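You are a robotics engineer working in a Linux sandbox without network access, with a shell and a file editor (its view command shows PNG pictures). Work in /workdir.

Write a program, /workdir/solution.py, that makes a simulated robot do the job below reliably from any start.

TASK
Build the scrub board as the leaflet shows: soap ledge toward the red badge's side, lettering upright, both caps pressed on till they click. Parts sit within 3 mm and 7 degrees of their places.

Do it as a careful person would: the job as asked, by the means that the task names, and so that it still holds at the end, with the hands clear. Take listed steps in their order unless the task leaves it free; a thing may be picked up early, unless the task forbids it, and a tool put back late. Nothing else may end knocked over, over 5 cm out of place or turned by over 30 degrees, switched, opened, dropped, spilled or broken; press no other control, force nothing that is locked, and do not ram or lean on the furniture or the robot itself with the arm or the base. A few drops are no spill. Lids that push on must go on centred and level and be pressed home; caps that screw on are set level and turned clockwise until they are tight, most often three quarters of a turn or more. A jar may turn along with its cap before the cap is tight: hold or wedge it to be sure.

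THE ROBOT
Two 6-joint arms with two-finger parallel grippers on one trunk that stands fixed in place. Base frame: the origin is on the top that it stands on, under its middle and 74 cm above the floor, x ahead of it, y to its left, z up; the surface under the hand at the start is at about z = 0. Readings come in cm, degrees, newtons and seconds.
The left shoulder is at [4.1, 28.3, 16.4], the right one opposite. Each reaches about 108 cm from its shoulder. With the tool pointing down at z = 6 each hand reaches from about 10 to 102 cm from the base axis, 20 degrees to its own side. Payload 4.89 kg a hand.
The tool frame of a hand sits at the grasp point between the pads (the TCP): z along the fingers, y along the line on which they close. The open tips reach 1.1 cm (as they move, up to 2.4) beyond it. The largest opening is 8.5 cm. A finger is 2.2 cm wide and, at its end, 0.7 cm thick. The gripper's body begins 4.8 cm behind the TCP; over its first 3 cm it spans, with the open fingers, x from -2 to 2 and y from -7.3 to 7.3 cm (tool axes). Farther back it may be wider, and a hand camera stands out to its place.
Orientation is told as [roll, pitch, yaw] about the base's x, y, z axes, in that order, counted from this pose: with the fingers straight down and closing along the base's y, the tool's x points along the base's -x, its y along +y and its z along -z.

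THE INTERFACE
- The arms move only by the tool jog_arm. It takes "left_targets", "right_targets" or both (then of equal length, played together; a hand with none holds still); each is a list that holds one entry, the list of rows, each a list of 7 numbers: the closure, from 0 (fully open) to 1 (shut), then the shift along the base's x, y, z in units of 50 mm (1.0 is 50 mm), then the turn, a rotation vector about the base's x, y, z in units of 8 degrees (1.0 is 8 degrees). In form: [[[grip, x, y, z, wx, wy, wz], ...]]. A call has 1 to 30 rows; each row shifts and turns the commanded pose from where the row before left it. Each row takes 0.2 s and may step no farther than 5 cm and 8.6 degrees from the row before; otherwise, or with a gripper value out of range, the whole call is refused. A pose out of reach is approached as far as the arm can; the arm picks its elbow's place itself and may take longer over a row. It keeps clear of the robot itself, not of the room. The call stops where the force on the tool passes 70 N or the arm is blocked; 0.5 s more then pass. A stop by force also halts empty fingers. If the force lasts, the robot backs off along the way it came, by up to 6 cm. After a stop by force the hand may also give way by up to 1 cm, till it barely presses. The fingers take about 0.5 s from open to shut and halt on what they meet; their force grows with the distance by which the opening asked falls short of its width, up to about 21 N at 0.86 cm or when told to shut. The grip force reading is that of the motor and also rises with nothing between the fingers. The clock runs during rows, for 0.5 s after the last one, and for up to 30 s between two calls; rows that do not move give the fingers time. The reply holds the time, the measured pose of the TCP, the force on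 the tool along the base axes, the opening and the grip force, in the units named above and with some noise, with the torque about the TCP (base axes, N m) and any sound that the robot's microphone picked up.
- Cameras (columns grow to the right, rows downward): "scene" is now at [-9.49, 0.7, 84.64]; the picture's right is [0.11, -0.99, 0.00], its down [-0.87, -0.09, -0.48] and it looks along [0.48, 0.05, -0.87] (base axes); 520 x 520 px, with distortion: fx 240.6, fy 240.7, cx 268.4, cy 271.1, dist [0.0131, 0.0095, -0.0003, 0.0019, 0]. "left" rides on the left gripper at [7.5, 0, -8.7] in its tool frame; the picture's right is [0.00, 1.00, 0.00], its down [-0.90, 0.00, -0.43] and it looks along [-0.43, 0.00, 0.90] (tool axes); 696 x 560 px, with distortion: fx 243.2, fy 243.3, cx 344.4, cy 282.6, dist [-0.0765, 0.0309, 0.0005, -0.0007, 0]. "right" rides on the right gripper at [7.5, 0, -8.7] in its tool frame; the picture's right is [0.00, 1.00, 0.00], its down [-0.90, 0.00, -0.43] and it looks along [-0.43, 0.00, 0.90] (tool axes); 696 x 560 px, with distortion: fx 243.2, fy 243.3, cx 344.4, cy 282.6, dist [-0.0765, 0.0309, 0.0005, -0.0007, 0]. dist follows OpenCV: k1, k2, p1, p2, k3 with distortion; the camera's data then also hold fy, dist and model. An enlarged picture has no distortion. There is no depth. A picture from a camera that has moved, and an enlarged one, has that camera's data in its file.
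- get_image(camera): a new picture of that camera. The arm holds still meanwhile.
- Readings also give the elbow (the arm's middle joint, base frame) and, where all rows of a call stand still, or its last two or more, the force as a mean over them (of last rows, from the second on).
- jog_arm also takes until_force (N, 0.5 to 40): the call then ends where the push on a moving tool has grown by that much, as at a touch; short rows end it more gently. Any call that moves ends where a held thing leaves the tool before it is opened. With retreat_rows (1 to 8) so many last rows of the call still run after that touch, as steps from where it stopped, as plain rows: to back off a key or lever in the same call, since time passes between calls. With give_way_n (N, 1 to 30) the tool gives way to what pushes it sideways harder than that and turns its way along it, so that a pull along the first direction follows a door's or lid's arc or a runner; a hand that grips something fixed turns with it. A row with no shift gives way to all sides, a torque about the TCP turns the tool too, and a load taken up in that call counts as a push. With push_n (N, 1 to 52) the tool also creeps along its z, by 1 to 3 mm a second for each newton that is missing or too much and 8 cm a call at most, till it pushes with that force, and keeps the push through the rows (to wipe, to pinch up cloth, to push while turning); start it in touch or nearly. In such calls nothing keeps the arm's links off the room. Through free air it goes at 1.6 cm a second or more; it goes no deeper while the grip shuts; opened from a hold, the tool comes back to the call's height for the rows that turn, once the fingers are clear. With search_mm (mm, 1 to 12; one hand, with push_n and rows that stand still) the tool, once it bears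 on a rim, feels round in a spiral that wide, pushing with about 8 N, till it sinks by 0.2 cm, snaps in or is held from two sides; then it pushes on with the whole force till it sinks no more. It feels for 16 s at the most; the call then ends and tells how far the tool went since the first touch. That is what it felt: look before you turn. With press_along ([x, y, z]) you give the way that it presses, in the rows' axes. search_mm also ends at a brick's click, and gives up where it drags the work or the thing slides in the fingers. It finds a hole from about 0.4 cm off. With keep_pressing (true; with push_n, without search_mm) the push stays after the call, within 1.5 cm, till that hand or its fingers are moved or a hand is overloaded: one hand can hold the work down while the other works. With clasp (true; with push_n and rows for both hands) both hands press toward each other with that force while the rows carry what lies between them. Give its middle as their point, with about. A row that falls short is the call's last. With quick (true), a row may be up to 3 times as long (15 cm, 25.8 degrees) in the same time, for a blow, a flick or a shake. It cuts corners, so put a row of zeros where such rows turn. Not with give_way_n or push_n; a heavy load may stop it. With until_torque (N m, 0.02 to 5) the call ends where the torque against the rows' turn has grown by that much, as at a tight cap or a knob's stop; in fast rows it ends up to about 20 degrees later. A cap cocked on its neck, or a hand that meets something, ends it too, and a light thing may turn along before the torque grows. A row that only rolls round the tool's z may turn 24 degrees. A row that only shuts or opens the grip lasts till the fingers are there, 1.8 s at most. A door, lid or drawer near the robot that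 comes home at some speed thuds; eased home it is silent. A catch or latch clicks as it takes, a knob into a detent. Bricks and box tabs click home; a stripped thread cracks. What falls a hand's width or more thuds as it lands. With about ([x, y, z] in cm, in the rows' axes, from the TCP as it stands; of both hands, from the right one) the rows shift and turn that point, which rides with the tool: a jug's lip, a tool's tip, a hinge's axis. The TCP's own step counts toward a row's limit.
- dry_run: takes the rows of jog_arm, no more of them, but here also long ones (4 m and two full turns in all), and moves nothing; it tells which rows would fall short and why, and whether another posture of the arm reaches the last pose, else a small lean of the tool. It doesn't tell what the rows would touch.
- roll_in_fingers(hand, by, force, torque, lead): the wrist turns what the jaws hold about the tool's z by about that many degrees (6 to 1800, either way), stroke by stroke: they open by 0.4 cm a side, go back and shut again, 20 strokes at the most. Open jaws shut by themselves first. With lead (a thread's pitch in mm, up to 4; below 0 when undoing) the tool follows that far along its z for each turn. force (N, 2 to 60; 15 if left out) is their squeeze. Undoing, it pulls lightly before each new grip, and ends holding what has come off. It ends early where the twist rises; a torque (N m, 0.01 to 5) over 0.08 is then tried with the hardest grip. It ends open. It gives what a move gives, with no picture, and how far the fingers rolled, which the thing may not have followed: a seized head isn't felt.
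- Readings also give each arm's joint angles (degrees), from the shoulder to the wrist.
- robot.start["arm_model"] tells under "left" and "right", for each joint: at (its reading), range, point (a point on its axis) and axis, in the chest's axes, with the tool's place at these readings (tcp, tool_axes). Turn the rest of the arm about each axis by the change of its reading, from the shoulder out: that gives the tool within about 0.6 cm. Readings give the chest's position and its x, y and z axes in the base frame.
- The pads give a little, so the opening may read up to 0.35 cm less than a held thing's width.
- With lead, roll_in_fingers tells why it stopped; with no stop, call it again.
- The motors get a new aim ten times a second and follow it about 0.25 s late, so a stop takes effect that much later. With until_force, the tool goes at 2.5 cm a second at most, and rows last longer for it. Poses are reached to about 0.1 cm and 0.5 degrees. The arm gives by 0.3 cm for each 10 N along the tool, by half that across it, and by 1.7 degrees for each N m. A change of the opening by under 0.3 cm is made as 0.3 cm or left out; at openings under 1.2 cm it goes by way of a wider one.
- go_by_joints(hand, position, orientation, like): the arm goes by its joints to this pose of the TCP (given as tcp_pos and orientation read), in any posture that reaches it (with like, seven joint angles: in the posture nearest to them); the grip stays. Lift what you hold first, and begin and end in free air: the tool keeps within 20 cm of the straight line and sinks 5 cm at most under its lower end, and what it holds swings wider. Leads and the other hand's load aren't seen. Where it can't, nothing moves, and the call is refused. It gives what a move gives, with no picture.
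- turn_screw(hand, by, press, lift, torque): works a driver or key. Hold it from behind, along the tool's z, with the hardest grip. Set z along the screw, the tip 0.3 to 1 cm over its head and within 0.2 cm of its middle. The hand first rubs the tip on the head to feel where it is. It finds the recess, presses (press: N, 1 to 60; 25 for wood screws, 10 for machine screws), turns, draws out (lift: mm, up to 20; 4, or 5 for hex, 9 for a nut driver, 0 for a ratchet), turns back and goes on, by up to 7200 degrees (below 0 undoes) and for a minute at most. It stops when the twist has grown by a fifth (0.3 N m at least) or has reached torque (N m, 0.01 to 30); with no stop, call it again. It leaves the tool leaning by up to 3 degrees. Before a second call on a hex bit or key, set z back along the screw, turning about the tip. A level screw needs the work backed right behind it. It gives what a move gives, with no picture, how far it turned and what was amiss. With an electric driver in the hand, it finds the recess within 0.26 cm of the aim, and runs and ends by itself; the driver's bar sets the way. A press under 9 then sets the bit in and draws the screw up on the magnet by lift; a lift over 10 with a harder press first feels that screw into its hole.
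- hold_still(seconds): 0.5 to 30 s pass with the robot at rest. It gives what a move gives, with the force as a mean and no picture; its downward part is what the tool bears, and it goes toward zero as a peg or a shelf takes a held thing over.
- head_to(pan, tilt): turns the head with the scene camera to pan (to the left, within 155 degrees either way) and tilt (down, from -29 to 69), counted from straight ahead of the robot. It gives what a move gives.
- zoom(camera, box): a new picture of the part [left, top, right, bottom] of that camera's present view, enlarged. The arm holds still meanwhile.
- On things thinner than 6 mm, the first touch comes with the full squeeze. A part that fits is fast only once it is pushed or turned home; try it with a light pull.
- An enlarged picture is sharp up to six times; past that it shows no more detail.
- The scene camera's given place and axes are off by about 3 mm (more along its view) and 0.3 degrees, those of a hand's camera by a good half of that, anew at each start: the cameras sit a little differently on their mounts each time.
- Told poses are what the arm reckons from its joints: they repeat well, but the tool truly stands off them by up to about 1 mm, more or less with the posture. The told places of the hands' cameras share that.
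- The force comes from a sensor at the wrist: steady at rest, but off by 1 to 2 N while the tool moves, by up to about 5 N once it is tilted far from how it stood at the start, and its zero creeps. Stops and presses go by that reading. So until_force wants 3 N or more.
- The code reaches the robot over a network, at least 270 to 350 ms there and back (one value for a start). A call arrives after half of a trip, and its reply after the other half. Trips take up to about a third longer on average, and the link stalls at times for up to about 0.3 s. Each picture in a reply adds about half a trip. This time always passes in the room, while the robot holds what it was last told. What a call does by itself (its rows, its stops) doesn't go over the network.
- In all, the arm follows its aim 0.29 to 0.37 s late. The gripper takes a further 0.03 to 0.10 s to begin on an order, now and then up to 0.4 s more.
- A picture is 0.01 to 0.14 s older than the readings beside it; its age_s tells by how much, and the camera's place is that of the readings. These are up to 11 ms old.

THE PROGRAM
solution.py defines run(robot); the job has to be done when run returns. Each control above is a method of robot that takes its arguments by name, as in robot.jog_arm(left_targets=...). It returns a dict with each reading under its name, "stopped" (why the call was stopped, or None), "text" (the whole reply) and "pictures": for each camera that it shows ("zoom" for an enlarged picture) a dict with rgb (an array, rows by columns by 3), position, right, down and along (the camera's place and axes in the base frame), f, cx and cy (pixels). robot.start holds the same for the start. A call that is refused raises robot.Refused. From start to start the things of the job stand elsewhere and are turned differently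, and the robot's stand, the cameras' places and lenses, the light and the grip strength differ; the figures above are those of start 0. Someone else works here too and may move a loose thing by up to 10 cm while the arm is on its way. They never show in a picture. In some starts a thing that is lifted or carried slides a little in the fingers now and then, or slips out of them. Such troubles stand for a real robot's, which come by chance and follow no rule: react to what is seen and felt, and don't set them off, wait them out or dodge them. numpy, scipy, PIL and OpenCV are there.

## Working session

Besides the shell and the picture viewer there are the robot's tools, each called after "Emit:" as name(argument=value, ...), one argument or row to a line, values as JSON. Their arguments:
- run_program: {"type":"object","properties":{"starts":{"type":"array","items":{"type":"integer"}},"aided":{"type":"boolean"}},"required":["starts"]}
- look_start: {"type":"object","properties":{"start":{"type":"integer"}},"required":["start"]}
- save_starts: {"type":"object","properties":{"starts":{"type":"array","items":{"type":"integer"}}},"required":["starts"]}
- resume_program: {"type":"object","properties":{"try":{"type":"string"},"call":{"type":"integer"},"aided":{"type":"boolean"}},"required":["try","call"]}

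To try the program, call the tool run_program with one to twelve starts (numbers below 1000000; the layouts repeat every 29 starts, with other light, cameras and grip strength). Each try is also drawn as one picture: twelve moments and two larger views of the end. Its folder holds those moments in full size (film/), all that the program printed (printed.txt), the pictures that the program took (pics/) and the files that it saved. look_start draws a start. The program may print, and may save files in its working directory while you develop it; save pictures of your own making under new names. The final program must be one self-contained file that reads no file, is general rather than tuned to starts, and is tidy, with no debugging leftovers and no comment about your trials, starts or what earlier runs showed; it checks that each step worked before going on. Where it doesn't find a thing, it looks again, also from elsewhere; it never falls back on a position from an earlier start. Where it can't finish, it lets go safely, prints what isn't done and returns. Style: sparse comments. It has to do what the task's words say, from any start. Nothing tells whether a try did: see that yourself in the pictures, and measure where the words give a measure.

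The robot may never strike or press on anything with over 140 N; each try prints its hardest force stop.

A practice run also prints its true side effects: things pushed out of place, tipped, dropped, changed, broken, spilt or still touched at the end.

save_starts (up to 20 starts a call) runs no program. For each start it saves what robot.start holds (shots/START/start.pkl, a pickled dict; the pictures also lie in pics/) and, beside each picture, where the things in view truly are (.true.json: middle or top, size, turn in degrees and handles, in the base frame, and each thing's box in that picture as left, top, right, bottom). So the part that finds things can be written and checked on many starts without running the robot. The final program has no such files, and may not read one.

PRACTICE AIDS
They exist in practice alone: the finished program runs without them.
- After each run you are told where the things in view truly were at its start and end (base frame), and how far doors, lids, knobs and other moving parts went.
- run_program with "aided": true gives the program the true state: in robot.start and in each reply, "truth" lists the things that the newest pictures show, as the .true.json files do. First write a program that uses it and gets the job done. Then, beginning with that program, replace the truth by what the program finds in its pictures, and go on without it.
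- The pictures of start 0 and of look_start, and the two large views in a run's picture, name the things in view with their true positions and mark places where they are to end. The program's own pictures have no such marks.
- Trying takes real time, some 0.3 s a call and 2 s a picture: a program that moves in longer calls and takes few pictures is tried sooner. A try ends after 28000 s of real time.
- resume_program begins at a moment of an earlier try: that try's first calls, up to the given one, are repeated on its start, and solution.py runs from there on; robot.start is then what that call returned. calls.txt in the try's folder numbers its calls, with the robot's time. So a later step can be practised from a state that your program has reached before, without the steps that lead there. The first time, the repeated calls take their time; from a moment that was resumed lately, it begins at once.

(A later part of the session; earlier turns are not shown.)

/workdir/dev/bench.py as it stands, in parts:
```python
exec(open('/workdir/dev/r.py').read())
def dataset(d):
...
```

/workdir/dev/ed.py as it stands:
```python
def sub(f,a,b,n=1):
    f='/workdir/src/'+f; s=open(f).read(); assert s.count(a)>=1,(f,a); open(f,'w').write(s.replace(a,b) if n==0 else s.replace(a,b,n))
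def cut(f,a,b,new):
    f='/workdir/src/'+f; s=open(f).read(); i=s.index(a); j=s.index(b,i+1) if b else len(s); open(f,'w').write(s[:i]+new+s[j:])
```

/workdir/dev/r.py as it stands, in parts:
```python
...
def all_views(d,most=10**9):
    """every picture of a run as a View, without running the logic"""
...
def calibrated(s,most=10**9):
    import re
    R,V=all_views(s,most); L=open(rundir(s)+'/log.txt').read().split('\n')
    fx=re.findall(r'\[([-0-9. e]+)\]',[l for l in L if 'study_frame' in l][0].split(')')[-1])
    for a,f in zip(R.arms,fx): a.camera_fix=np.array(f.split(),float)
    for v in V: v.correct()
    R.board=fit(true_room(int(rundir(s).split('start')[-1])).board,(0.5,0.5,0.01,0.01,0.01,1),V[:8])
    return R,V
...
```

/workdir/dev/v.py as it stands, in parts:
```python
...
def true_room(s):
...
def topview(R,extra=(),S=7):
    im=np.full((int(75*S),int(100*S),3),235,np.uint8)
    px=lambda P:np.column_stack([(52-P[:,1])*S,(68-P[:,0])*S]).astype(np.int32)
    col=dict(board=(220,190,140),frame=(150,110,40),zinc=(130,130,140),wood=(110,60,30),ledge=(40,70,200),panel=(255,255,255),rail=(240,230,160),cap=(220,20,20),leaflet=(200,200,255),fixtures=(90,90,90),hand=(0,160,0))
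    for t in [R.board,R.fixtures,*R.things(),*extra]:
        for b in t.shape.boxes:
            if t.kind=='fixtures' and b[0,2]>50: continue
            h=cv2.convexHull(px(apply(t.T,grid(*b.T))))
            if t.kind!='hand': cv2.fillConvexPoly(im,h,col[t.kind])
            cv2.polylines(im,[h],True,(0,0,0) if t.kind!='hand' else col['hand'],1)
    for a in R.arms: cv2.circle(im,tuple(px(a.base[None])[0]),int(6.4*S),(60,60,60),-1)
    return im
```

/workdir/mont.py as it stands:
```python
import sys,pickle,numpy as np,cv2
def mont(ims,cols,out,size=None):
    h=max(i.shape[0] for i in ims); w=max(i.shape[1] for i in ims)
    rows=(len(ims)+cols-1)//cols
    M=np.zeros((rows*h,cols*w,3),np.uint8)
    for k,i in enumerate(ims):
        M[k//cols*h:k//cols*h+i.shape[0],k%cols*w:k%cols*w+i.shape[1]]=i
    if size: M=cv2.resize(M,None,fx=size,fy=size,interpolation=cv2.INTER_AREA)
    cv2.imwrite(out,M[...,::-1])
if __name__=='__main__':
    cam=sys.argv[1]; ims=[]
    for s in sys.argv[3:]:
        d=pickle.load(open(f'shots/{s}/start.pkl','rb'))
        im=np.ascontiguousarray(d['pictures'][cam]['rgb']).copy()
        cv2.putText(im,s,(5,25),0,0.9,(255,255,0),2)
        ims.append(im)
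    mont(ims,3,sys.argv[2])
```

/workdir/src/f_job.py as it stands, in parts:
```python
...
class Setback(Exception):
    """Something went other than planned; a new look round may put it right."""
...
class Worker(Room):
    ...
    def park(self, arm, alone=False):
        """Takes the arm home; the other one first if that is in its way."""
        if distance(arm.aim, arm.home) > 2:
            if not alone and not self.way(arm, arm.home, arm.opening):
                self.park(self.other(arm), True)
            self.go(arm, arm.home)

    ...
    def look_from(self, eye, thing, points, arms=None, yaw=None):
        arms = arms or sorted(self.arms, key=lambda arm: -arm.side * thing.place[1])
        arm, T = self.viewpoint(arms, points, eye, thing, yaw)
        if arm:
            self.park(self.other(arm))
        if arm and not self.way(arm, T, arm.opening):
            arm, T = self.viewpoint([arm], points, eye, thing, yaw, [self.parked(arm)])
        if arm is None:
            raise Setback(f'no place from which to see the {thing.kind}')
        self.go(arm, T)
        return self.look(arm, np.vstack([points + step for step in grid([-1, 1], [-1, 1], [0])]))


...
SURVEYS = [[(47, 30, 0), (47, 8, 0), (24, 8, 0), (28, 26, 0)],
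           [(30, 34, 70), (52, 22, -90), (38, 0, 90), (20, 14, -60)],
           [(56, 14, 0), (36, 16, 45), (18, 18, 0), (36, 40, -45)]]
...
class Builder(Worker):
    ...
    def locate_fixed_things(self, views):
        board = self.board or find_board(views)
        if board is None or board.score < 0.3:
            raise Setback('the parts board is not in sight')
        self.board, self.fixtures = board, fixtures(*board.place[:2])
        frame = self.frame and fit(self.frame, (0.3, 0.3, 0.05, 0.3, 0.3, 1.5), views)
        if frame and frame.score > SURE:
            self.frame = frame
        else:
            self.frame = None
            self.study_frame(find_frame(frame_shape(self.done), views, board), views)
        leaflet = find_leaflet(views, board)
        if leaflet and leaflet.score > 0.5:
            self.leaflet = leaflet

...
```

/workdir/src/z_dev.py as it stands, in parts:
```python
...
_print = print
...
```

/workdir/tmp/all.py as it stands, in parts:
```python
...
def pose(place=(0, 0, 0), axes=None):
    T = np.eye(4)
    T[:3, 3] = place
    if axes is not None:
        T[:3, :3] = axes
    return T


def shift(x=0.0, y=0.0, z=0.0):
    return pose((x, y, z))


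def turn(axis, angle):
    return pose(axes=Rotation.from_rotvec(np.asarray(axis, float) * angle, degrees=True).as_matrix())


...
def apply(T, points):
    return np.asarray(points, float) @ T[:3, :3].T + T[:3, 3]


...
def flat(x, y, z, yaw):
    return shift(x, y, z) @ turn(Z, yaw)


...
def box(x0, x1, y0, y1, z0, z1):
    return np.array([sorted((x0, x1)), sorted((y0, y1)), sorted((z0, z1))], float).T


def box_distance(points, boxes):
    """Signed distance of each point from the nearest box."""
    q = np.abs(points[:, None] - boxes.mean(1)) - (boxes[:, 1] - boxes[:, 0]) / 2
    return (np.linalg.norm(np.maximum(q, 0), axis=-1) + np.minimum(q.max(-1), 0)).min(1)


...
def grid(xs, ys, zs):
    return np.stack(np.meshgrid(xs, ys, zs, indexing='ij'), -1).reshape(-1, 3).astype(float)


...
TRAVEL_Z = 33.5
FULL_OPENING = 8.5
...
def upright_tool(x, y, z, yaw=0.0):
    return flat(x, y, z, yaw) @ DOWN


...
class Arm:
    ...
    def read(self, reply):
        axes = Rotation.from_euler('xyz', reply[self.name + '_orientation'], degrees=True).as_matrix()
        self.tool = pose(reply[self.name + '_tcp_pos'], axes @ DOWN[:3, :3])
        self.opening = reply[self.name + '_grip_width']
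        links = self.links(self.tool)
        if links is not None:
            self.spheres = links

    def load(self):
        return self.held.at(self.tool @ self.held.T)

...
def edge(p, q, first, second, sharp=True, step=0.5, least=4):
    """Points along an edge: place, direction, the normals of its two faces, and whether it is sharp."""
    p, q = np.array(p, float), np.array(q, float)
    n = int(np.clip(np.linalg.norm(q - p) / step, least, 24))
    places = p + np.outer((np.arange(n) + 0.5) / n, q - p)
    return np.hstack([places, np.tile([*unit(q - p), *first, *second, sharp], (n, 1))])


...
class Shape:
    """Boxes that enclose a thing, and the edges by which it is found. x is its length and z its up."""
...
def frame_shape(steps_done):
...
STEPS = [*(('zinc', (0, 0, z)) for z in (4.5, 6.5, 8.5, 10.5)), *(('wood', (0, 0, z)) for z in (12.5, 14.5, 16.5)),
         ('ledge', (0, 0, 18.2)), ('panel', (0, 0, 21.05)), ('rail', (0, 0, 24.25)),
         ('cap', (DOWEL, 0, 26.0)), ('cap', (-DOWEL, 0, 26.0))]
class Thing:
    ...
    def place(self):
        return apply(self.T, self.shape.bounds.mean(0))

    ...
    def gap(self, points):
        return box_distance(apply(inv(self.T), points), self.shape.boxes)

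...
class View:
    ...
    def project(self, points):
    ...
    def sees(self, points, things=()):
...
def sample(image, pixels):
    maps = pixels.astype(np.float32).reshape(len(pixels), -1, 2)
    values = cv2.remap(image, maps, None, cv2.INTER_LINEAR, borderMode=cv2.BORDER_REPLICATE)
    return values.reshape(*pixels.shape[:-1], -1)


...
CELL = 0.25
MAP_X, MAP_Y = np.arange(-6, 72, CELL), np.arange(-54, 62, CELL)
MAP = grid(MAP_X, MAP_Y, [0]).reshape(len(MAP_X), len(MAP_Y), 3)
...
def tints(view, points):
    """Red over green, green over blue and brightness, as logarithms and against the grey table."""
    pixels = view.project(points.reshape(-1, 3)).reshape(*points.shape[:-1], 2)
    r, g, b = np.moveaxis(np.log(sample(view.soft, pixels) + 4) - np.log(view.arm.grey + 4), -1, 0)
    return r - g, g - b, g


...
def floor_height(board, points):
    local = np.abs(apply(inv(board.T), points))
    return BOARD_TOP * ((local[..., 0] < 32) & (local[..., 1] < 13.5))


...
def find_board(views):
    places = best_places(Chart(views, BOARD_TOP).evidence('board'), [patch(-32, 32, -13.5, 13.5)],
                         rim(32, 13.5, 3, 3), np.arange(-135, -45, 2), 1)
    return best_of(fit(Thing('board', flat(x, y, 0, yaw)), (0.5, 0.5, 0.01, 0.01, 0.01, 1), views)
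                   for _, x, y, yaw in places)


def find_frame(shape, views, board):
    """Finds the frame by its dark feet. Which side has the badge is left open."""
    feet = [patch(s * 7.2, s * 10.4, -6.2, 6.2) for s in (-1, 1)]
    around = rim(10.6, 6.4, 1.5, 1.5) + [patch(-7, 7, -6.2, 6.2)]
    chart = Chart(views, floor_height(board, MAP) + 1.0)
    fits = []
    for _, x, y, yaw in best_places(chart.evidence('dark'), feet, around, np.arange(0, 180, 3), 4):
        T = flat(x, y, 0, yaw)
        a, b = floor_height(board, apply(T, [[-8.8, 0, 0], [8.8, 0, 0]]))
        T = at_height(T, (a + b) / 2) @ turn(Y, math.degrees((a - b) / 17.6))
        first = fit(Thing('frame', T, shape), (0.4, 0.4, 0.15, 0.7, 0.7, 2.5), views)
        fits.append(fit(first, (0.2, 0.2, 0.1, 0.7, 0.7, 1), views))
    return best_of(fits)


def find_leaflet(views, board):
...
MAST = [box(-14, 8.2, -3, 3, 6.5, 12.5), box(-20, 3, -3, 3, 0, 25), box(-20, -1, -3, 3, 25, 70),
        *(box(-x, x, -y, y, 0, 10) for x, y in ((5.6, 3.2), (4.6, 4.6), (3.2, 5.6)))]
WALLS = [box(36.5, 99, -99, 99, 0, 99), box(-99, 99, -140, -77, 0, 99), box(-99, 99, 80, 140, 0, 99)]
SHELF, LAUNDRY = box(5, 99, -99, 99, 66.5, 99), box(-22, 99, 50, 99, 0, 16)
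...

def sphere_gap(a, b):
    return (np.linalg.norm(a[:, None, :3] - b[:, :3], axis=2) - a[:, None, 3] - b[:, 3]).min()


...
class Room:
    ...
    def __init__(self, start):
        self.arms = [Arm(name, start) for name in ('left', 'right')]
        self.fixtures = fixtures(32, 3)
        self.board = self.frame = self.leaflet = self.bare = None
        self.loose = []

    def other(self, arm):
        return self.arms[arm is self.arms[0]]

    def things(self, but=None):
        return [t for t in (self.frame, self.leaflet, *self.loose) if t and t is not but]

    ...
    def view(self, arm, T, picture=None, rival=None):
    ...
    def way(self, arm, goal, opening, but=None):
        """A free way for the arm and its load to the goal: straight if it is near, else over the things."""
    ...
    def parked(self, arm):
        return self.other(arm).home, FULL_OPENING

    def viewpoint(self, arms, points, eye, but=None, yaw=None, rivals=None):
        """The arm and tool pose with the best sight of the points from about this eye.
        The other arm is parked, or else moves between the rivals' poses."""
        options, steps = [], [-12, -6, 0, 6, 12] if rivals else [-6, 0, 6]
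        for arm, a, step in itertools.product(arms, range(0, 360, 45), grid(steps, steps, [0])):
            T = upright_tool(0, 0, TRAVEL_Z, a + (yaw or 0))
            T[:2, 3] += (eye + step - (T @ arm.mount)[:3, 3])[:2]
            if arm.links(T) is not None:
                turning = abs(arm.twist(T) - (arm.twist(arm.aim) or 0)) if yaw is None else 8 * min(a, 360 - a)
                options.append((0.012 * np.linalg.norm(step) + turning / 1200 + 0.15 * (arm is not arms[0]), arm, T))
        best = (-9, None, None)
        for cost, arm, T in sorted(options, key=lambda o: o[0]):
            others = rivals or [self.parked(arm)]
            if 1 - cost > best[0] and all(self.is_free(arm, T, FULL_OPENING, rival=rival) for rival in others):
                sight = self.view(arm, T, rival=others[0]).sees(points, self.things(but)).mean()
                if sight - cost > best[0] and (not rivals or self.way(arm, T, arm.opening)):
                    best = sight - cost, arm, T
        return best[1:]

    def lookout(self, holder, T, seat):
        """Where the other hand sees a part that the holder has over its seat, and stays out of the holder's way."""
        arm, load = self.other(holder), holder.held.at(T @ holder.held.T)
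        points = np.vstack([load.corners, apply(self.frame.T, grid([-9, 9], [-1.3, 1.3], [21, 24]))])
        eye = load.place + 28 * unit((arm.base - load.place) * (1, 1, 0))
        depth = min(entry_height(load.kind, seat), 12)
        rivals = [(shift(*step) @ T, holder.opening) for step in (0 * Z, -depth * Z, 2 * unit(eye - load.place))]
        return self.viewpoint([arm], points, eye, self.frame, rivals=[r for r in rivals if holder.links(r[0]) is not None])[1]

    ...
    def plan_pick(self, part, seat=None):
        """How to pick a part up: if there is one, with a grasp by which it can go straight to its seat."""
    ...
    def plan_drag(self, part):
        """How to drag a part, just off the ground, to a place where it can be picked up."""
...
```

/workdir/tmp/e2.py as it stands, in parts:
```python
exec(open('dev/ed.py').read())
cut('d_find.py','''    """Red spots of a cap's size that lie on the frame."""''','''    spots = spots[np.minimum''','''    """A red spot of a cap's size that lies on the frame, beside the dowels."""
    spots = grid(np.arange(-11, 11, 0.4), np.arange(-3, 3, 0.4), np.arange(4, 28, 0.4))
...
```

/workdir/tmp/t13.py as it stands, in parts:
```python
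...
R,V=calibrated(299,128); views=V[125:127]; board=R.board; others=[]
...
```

View /workdir/tmp/a.png

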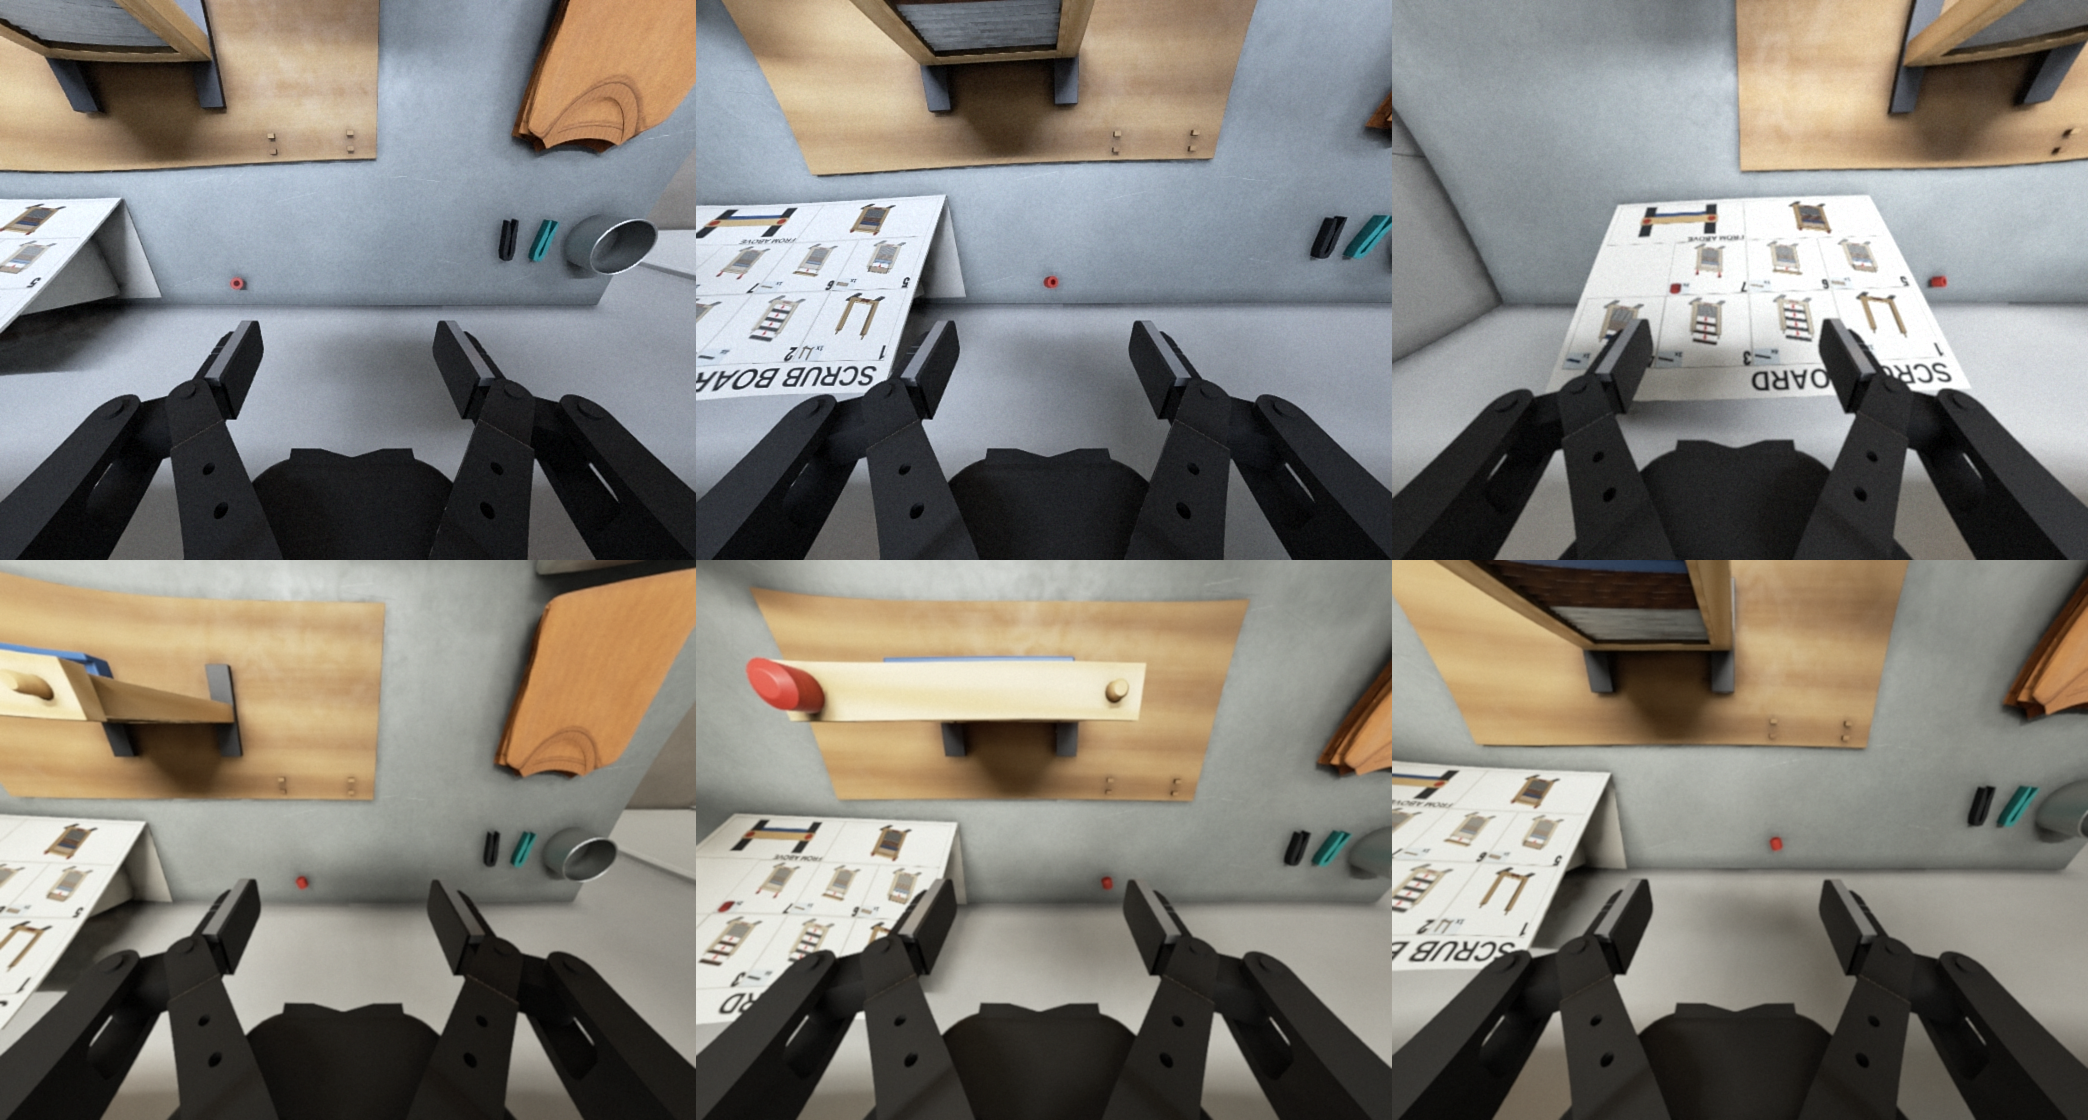

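View /workdir/runs/023_start513/film.png

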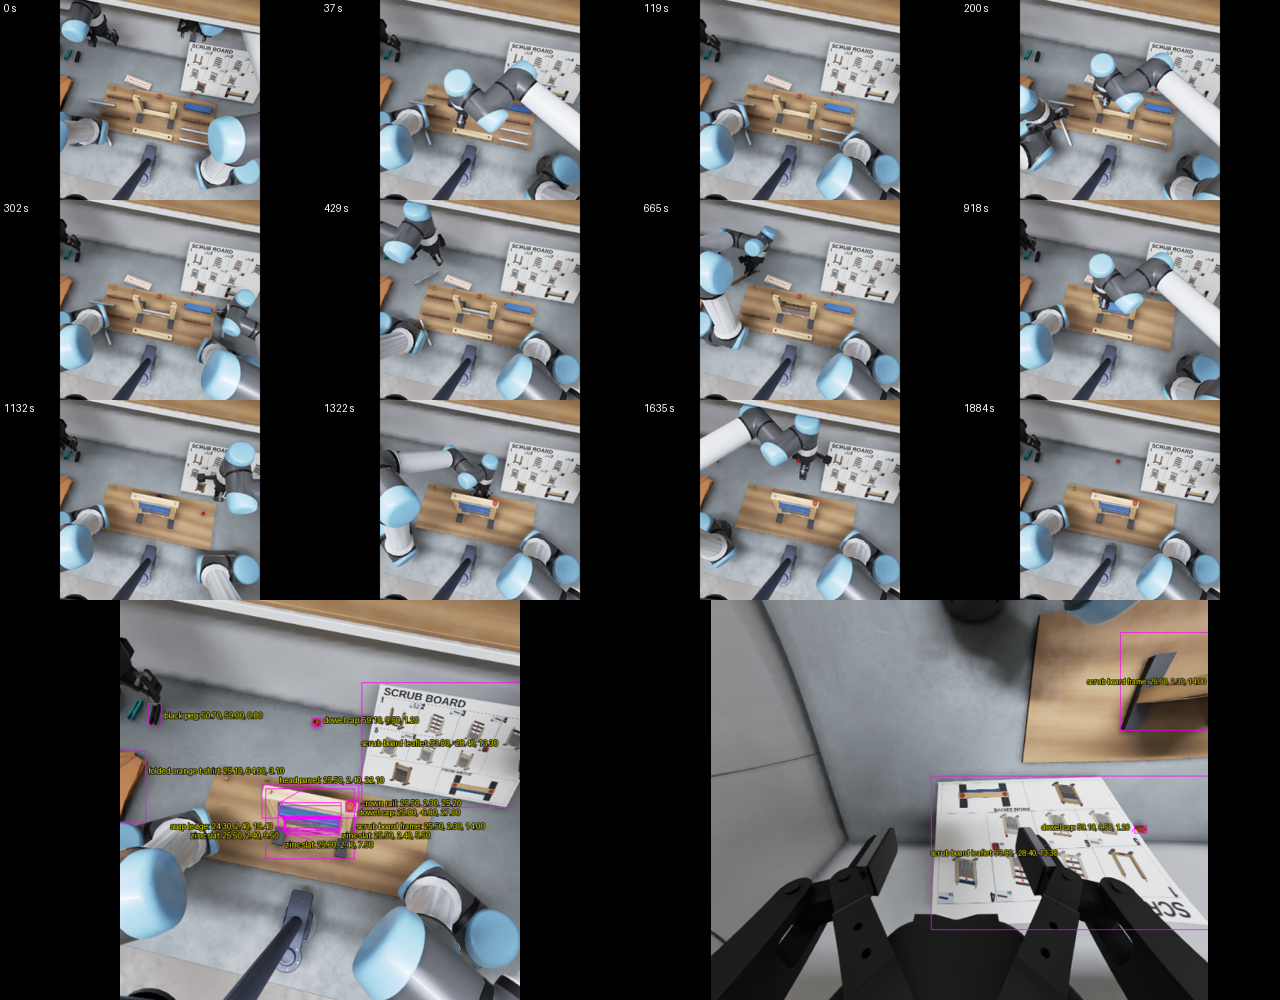

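```bash
cd /workdir; sed -n 30,60p dev/v.py; cat > tmp/w1.py <<'EOF'
exec(open('/workdir/dev/r.py').read())
fit=_fit
WALL=Shape(marks=[np.vstack([edge((0,y,0),(0,y+12,0),Z,Z) for y in range(-12,48,12)])],envelope=[box(0,9,-99,99,0,99)])
rows=[]
for d in sorted(glob.glob('/workdir/runs/02[23]*')):
    s=int(d.split('start')[-1]); R,V=calibrated(d,8)
    fb=[t['centre'][0] for f in glob.glob(f'/workdir/shots/{s%29}/pics/000_*.true.json') for t in json.load(open(f))['things'] if t['name']=='filter board']
    tr=true_room(s); others=[tr.frame,tr.leaflet]
    for v in V: v.blockers=[b for b in v.blockers if b.kind!='fixtures']
    x,y=R.board.place[:2]
    w=fit(Thing('wall',shift(x+38.5,y,0),WALL),(1.5,0.01,0.01,0.01,0.01,0.05),V,[o for o in others if o])
    xs=np.arange(x+33,x+44,0.1); P_=grid(xs,np.arange(y+5,y+45,1.0),[0]); prof=[]
    for v in V:
        seen=v.sees(P_,[o for o in others if o]); t=np.stack(tints(v,P_),-1); t[~seen]=np.nan; prof.append(t.reshape(len(xs),-1,3))
    m=np.nanmedian(np.concatenate(prof,1),1)
    _print(s%29,'board %.1f'%x,fb[:1],'wall %.2f %.2f'%(w.T[0,3],w.score),'dark %.1f'%xs[np.nanargmin(m[:,2])])
EOF
python3 tmp/w1.py 2>&1 | grep -v Warn
```

```text
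        if t['name'] in KIND and not any(o['name']==t['name'] and np.linalg.norm(np.subtract(o['centre'],t['centre']))<0.5 for o in out): out.append(dict(t,kind=KIND[t['name']]))
    return out
def true_room(s):
    st=pickle.load(open(f'/workdir/shots/{s%29}/start.pkl','rb')); R=Room(st); tr=truth_of(s,json.load(open(f'/workdir/tmp/truth{s%29}.json')) if os.path.exists(f'/workdir/tmp/truth{s%29}.json') else ())
    one=lambda k:next((t for t in tr if t['kind']==k),None)
    f=one('frame'); b=one('board') or dict(centre=apply(flat(*one('ledge')['centre'],one('ledge')['yaw']),[-22.2,-8.3,0]),yaw=one('ledge')['yaw']); l=one('leaflet')
    R.board=Thing('board',flat(*b['centre'][:2],0,b['yaw']))
    T=flat(*f['centre'][:2],0,f['yaw']); a,c=floor_height(R.board,apply(T,[[-8.8,0,0],[8.8,0,0]]))
    R.frame=Thing('frame',at_height(T,(a+c)/2)@turn(Y,math.degrees((a-c)/17.6)),frame_shape(0))
    lc=(*l['centre'][:2],l['yaw']) if l else (b['centre'][0]+27,b['centre'][1]-31,-90)
    R.leaflet=Thing('leaflet',flat(lc[0],lc[1],0.45,lc[2])@shift(0,-9.65,0)@turn(X,-30))
    for t in tr:
        if t['kind']=='cap': R.loose.append(Thing('cap',flat(*t['centre'],t['yaw'])@turn(X,t['tilt'])))
        elif t['kind'] in LIES: R.loose.append(resting(t['kind'],*t['centre'][:2],t['yaw'],90 if t['tilt']>60 else 0,R.board))
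    for a in R.arms: a.tool=a.aim=a.home; a.spheres=a.links(a.home)
    return R
def topview(R,extra=(),S=7):
    im=np.full((int(75*S),int(100*S),3),235,np.uint8)
    px=lambda P:np.column_stack([(52-P[:,1])*S,(68-P[:,0])*S]).astype(np.int32)
    col=dict(board=(220,190,140),frame=(150,110,40),zinc=(130,130,140),wood=(110,60,30),ledge=(40,70,200),panel=(255,255,255),rail=(240,230,160),cap=(220,20,20),leaflet=(200,200,255),fixtures=(90,90,90),hand=(0,160,0))
    for t in [R.board,R.fixtures,*R.things(),*extra]:
        for b in t.shape.boxes:
            if t.kind=='fixtures' and b[0,2]>50: continue
            h=cv2.convexHull(px(apply(t.T,grid(*b.T))))
            if t.kind!='hand': cv2.fillConvexPoly(im,h,col[t.kind])
            cv2.polylines(im,[h],True,(0,0,0) if t.kind!='hand' else col['hand'],1)
    for a in R.arms: cv2.circle(im,tuple(px(a.base[None])[0]),int(6.4*S),(60,60,60),-1)
    return im
8 board 37.0 [60.0] wall 75.65 0.80 dark 74.4
12 board 36.2 [60.0] wall 75.76 0.67 dark 74.4
14 board 37.6 [] wall 75.67 0.64 dark 74.1
15 board 37.0 [] wall 75.64 0.73 dark 74.5
16 board 37.4 [60.0] wall 75.64 0.72 dark 74.3
18 board 32.0 [55.0] wall 70.75 0.65 dark 69.4
19 board 37.0 [60.0] wall 75.73 0.69 dark 74.4
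22 board 32.0 [55.0] wall 70.79 0.75 dark 69.4
23 board 32.0 [] wall 70.77 0.75 dark 69.4
25 board 37.0 [60.0] wall 75.58 0.73 dark 74.1
26 board 37.1 [] wall 75.79 0.74 dark 74.4
27 board 37.1 [60.0] wall 75.86 0.63 dark 74.5
14 board 37.6 [] wall 75.64 0.68 dark 74.2
22 board 32.0 [55.0] wall 70.79 0.74 dark 69.4
0 board 37.1 [60.0] wall 75.86 0.72 dark 74.6
1 board 37.0 [60.0] wall 75.84 0.58 dark 74.4
2 board 37.0 [60.0] wall 75.68 0.68 dark 74.4
3 board 37.3 [] wall 75.72 0.72 dark 74.2
6 board 32.0 [55.0] wall 70.81 0.64 dark 69.5
9 board 35.2 [60.0] wall 75.81 0.66 dark 74.6
13 board 37.1 [] wall 75.81 0.78 dark 74.5
17 board 37.0 [60.0] wall 75.71 0.69 dark 74.2
20 board 25.4 [50.0] wall 65.51 0.61 dark 64.4
28 board 37.0 [60.0] wall 75.76 0.67 dark 74.3
```

```bash
cd /workdir; cat > tmp/w2.py <<'EOF'
exec(open('/workdir/dev/r.py').read())
R,V=calibrated('/workdir/runs/023_start496',260)
vs=[v for v in V[208:] if v.sees(np.array([[72.,25,0]])).all() and v.focal[0]<260]
xs=np.arange(70,80,0.04); ys=np.arange(18,30,0.04); tiles=[]
for v in vs[:30:3]:
    P_=grid(xs,ys,[0]).reshape(len(xs),len(ys),3); im=np.uint8(sample(v.soft,v.project(P_.reshape(-1,3)).reshape(len(xs),len(ys),2)))[::-1].copy()
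    for x in (74,75,76): cv2.line(im,(0,int((80-x)/0.04)),(40,int((80-x)/0.04)),(0,255,0),1)
    cv2.putText(im,'eye %.0f'%v.eye[0],(60,20),0,0.6,(255,0,0),2); tiles.append(im)
while len(tiles)%5: tiles.append(tiles[0]*0)
cv2.imwrite('tmp/a.png',np.vstack([np.hstack(tiles[i:i+5]) for i in range(0,len(tiles),5)])[...,::-1])
EOF
python3 tmp/w2.py
```

```text
Traceback (most recent call last):
  File "/workdir/tmp/w2.py", line 10, in <module>
    cv2.imwrite('tmp/a.png',np.vstack([np.hstack(tiles[i:i+5]) for i in range(0,len(tiles),5)])[...,::-1])
                            ~~~~~~~~~^^^^^^^^^^^^^^^^^^^^^^^^^^^^^^^^^^^^^^^^^^^^^^^^^^^^^^^^^^
ValueError: need at least one array to concatenate
```

View /workdir/tmp/a.png

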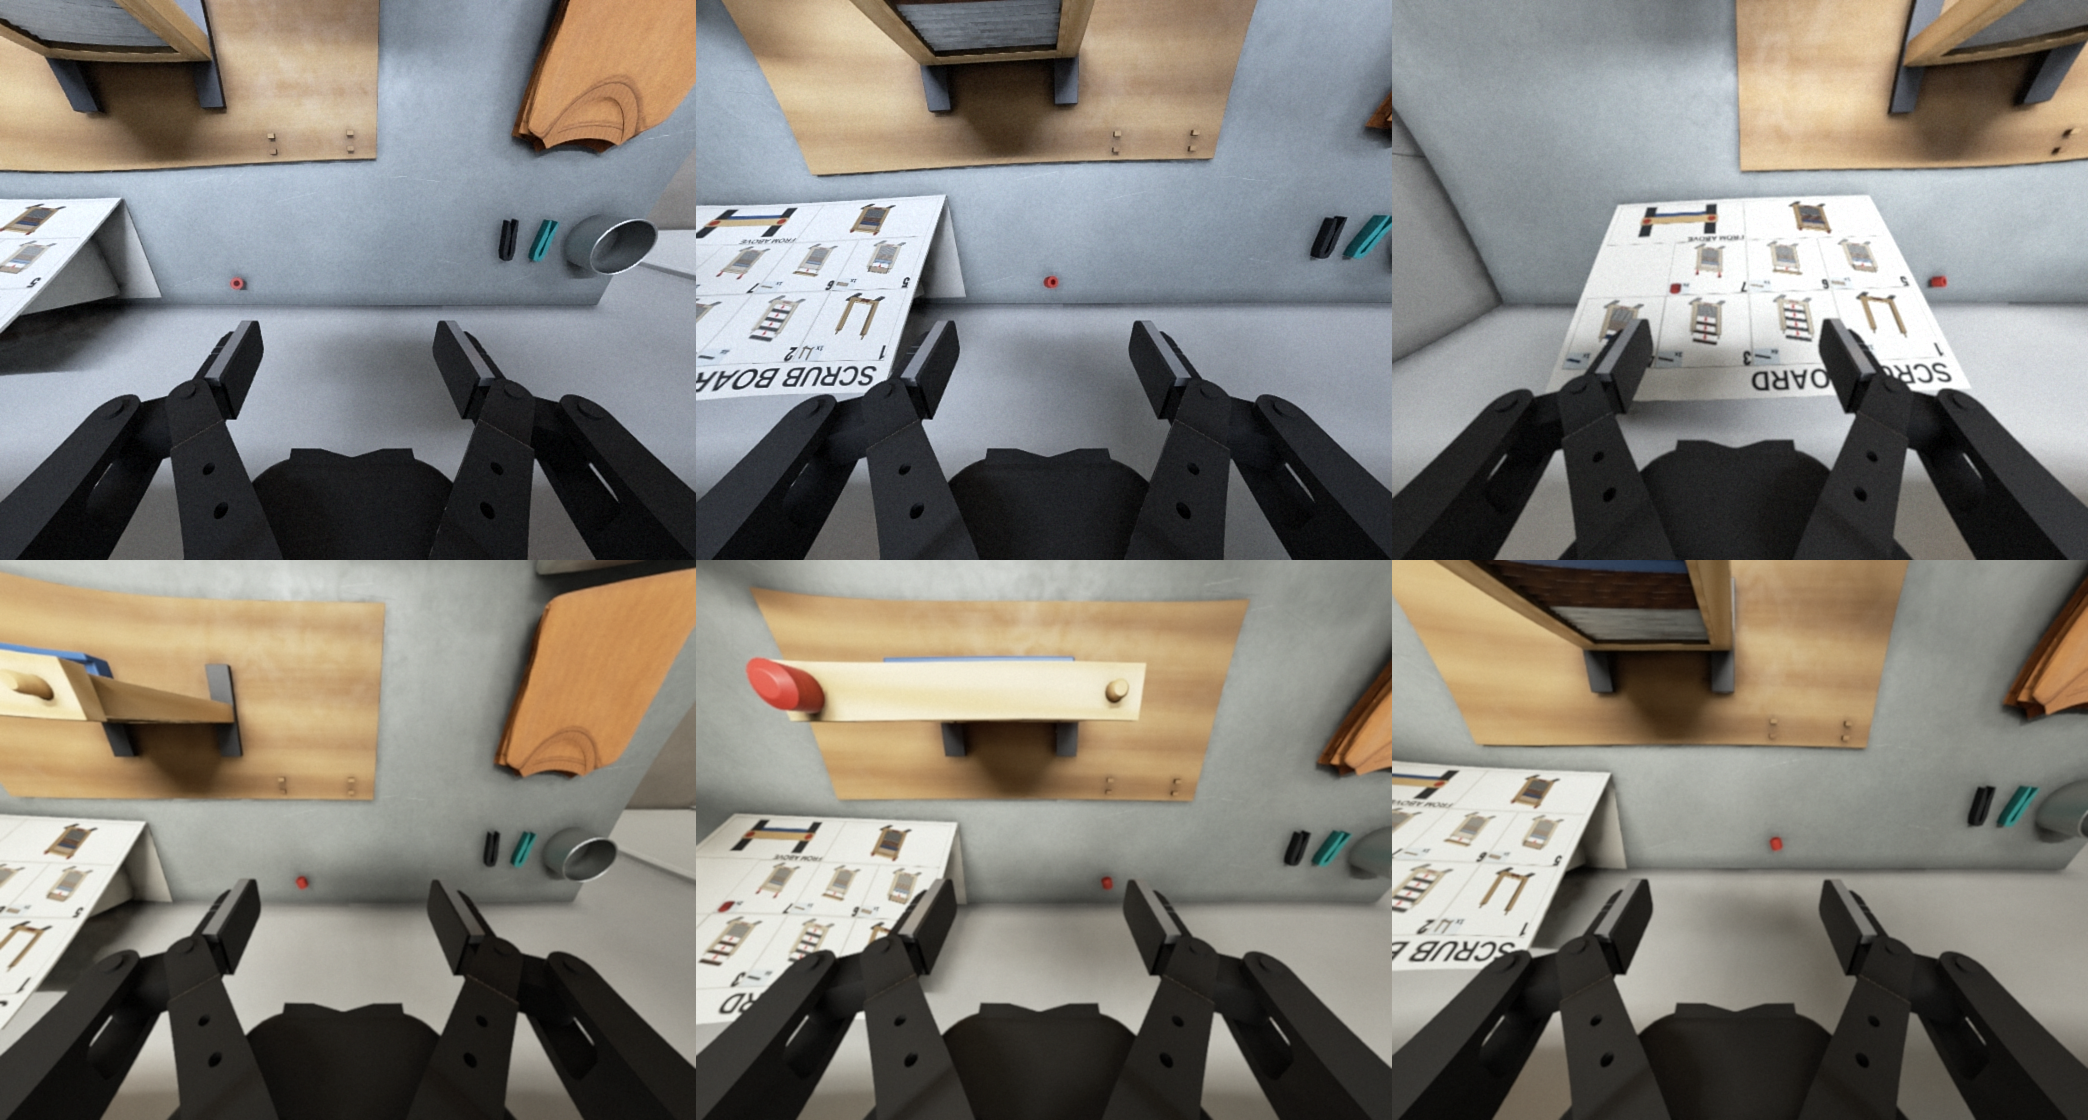

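```bash
cd /workdir; sed -i 's/^vs=\[v/for v in V: v.blockers=v.blockers[:2]\nvs=[v/' tmp/w2.py; python3 tmp/w2.py
```

```text
(no output)
```

View /workdir/tmp/a.png

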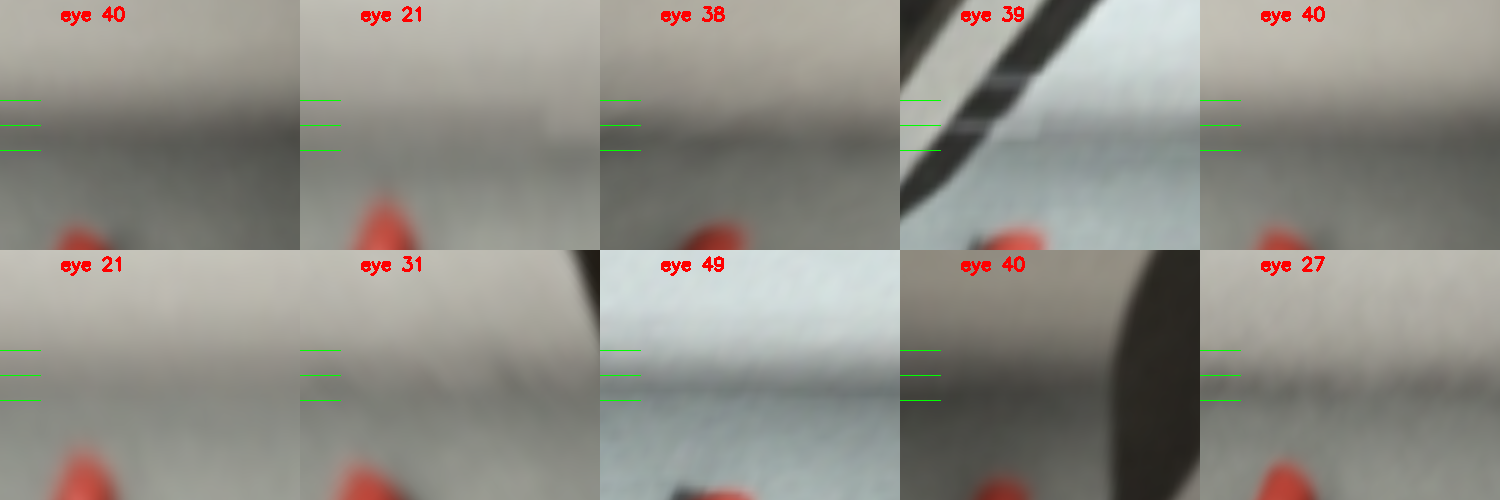

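```bash
cd /workdir; cat > tmp/e.py <<'EOF'
exec(open('dev/ed.py').read())
sub('d_find.py',"np.arange(-6, 72, CELL), np.arange(-54, 62, CELL)","np.arange(-10, 78, CELL), np.arange(-64, 62, CELL)")
sub('d_find.py','def find_frame(','''def find_wall(views, board):
    """The x of the back wall, whose foot is the darkest line behind the board."""
    x, y = board.place[:2]
    xs, line = x + np.arange(36, 41, 0.1), grid([x + 28], y + np.arange(5, 45), [0])
    seen = [(v, line[v.sees(line), 1]) for v in views]
    light = np.hstack([tints(v, grid(xs, ys, [0]))[2].reshape(len(xs), -1) for v, ys in seen if len(ys)])
    return xs[np.median(light - light.mean(0), axis=1).argmin()]


def find_frame(''')
cut('e_room.py','WALLS = [','def sphere_gap(','''WALLS = [box(-0.2, 60, -99, 99, 0, 99), box(-130, 60, -140, -77, 0, 99), box(-130, 60, 80, 140, 0, 99)]
SHELF, LAUNDRY = box(-32.3, 60, -99, 99, 66.5, 99), box(-59, 60, 50, 99, 0, 16)


def fixtures(x, y):
    """What to keep off: the robot's mast, and the furniture, given the back wall's x and the parts board's y."""
    return Thing('fixtures', pose(), Shape(envelope=[*MAST, *(b + (x, y, 0) for b in (*WALLS, SHELF, LAUNDRY))]))


''')
sub('e_room.py',"fixtures(32, 3)","fixtures(69, 3)")
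sub('f_job.py',"""        board = self.board or find_board(views)
        if board is None or board.score < 0.3:
            raise Setback('the parts board is not in sight')
        self.board, self.fixtures = board, fixtures(*board.place[:2])
""","""        if self.board is None:
            board = find_board(views)
            if board is None or board.score < 0.3:
                raise Setback('the parts board is not in sight')
            self.board, self.fixtures = board, fixtures(find_wall(views, board), board.place[1])
""")
sub('f_job.py',"find_frame(frame_shape(self.done), views, board)","find_frame(frame_shape(self.done), views, self.board)")
sub('f_job.py',"find_leaflet(views, board)","find_leaflet(views, self.board)")
cut('e_room.py','    def viewpoint(','        for arm, a, step in','''    def viewpoint(self, arms, points, eye, reach, but=None, yaw=None, rivals=None):
        """The arm and tool pose with the best sight of the points from within reach of this eye.
        The other arm is parked, or else moves between the rivals' poses."""
        options, steps = [], range(-reach, reach + 1, 6)
''')
sub('e_room.py',"self.viewpoint([arm], points, eye, self.frame, rivals","self.viewpoint([arm], points, eye, 12, self.frame, rivals")
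cut('f_job.py',"        arm, T = self.viewpoint(arms, points, eye, thing, yaw)\n","        if arm is None:","""        arm, T = self.viewpoint(arms, points, eye, 6, thing, yaw)
        if arm is None:
            arm, T = self.viewpoint(arms, points, eye, 24, thing, yaw)
        if arm:
            self.park(self.other(arm))
        if arm and not self.way(arm, T, arm.opening):
            arm, T = self.viewpoint([arm], points, eye, 24, thing, yaw, [self.parked(arm)])
""")
EOF
python3 tmp/e.py; grep -n "fixtures(" dev/*.py tmp/*.py | grep -v all.py | head; cat > tmp/w1.py <<'EOF'
exec(open('/workdir/dev/r.py').read())
fit=_fit; out=[]
for d in sorted(glob.glob('/workdir/runs/02[0-3]*')):
    s=int(d.split('start')[-1]); R,V=all_views(d,8); b=find_board(V)
    out.append('%d:%.1f/%.1f'%(s%29,b.place[0],find_wall(V,b)))
_print(' '.join(out))
EOF
python3 tmp/w1.py
```

```text
tmp/e.py:17:def fixtures(x, y):
tmp/e.py:23:sub('e_room.py',"fixtures(32, 3)","fixtures(69, 3)")
tmp/e.py:27:        self.board, self.fixtures = board, fixtures(*board.place[:2])
tmp/e.py:32:            self.board, self.fixtures = board, fixtures(find_wall(views, board), board.place[1])
tmp/o3.py:2:L=pickle.load(open(rundir(203)+'/log.pkl','rb')); R=true_room(0); R.fixtures=fixtures(37,3)
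0:37.2/74.7 1:37.0/74.4 3:37.4/74.5 6:32.2/69.6 9:35.3/74.6 13:37.3/74.7 21:26.1/64.2 24:32.0/69.6 4:37.1/74.5 5:30.8/69.5 7:37.0/74.5 8:36.9/74.3 10:32.1/69.5 11:37.6/74.6 9:35.1/74.5 21:26.4/64.6 8:36.8/74.2 12:36.2/74.5 14:37.6/74.5 15:36.7/74.2 16:37.4/74.0 18:32.3/69.6 19:37.0/74.2 22:31.9/69.2 23:32.2/69.6 25:36.8/74.1 26:37.0/74.3 27:37.0/74.8 14:37.6/73.9 22:31.9/69.3 0:37.1/74.5 1:37.2/74.6 2:36.7/74.2 3:37.2/74.0 6:32.1/69.6 9:35.2/74.5 13:37.1/74.4 17:37.0/74.2 20:25.3/64.3 28:37.0/74.5
```

```bash
cd /workdir; cat > tmp/e.py <<'EOF'
exec(open('dev/ed.py').read())
cut('f_job.py',"        if self.board is None:\n            board = find_board","        frame = self.frame and fit(","""        board = self.board or find_board(views)
        if board is None or board.score < 0.3:
            raise Setback('the parts board is not in sight')
        self.board, self.fixtures = board, fixtures(find_wall(views, board), board.place[1])
""")
sub('f_job.py',"find_frame(frame_shape(self.done), views, self.board)","find_frame(frame_shape(self.done), views, board)")
sub('f_job.py',"find_leaflet(views, self.board)","find_leaflet(views, board)")
EOF
python3 tmp/e.py; cat > dev/capmap.py <<'EOF'
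exec(open('/workdir/dev/r.py').read())
import multiprocessing as mp
layout=int(sys.argv[1]); step=float(sys.argv[2])
R=true_room(layout); R.loose=[]; R.frame=Thing('frame',R.frame.T,frame_shape(11))
bx,by=R.board.place[:2]; wall=round((bx+37.6-4.5)/5)*5+4.5; R.fixtures=fixtures(wall,by)
survey=[]
for k,S in enumerate(SURVEYS):
    for arm in R.arms:
        for x,y,yaw in S:
            T=upright_tool(x,y*arm.side,TRAVEL_Z,yaw*arm.side)
            if R.way(arm,T,FULL_OPENING): survey.append((k,R.view(arm,T,rival=R.parked(arm))))
def one(p):
    rng=np.random.default_rng(int(abs(p[0]*1000+p[1])))
    z=floor_height(R.board,p[None])[0]+1.1
    cap=Thing('cap',flat(p[0],p[1],z,rng.uniform(0,360))@turn(Y,90)); R.loose=[]
    skin=apply(cap.T,cap.shape.skin)
    if R.frame.gap(cap.place[None])[0]<1.1 or R.leaflet.gap(cap.place[None])[0]<1.1 or any(np.linalg.norm((p-a.base)[:2])<8 for a in R.arms) or box_distance(cap.place[None],np.array(MAST))[0]<1.1: return '#'
    if R.fixtures.gap(cap.place[None])[0]<0.8: return ':'
    n=[sum(v.sees(cap.place[None],R.things())[0] for k,v in survey if k in (0,j)) for j in (1,2)]
    if max(n)==0: return 'u'
    R.loose=[cap]; sights=0
    for a in (0,120,240):
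        eye=cap.place+apply(turn(Z,a),13*X); arms=sorted(R.arms,key=lambda arm:-arm.side*p[1])
        arm,T=R.viewpoint(arms,cap.corners,eye,6,cap)
        if arm is None: arm,T=R.viewpoint(arms,cap.corners,eye,24,cap)
        if arm is None: return 'v'
        sights+=R.view(arm,T,rival=R.parked(arm)).sees(cap.corners,R.things(cap)).mean()>0.7
    plan=R.plan_pick(cap,STEPS[11][1])
    c='.' if plan else 'd' if R.plan_drag(cap) else 'X'
    return c if sights>1 or c=='X' else str(sights)
xs=np.hstack([wall-1.2,np.arange(wall-3,-9,-step)]); ys=np.arange(60,-63,-step)
with mp.Pool(2) as pool:
    for x in xs: _print('%5.1f '%x+' '.join(pool.map(one,[np.array([x,y,0.]) for y in ys])),flush=True)
_print('y from',ys[0],'to',ys[-1])
EOF
time timeout 575 python3 dev/capmap.py 0 5
```

```text
 73.3 : : X X X X X 0 X X X . X X # # # # # # # # # X X
 71.5 : : X . . . . . . . . . X X # # # # # # # # # X .
 66.5 : : . . . . . . . . . . . . # # # # # # # # # . .
 61.5 : : . . . . . . . . . . . . # # # # # # # # # . .
 56.5 : : . . . . . . . . . . . . # # # # # # # # # . .
 51.5 : : . . . . . . . . . . . . . . . . . . . . . . .
 46.5 : : . . . . . . . . . . . . . . . . . . . . . . .
 41.5 : : . . . . . . . . # . . # . . . . . . . . . . .
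 36.5 : : . . . . . . . . # # # # . . . . . . . . . . .
 31.5 : : . . . . . . . . # . . # . . . . . . . . . . .
 26.5 : : X . . X . . . . . . . . . . . . X . . . . . .
 21.5 : : X . . . . . . . . . . . . . . . . . . . . . .
 16.5 : : X X X . . . . . . . . . . . . . . . X X . . .
 11.5 X X X # # X . . . . . . . . . . . . . X # # X . .
  6.5 X X u # # # . . . . . . # X . . . . . # # # u X X
  1.5 u u u # # X d . . . . # # # . . . . X X # # u u u
 -3.5 u u u u u u . . . . . # # # . . . . . . u u u u u
 -8.5 u u u u u . . . . . . . # . . . . . . . u u u u u
y from 60.0 to -60.0
real	1m40.354s
user	3m10.387s
sys	0m0.110s
```

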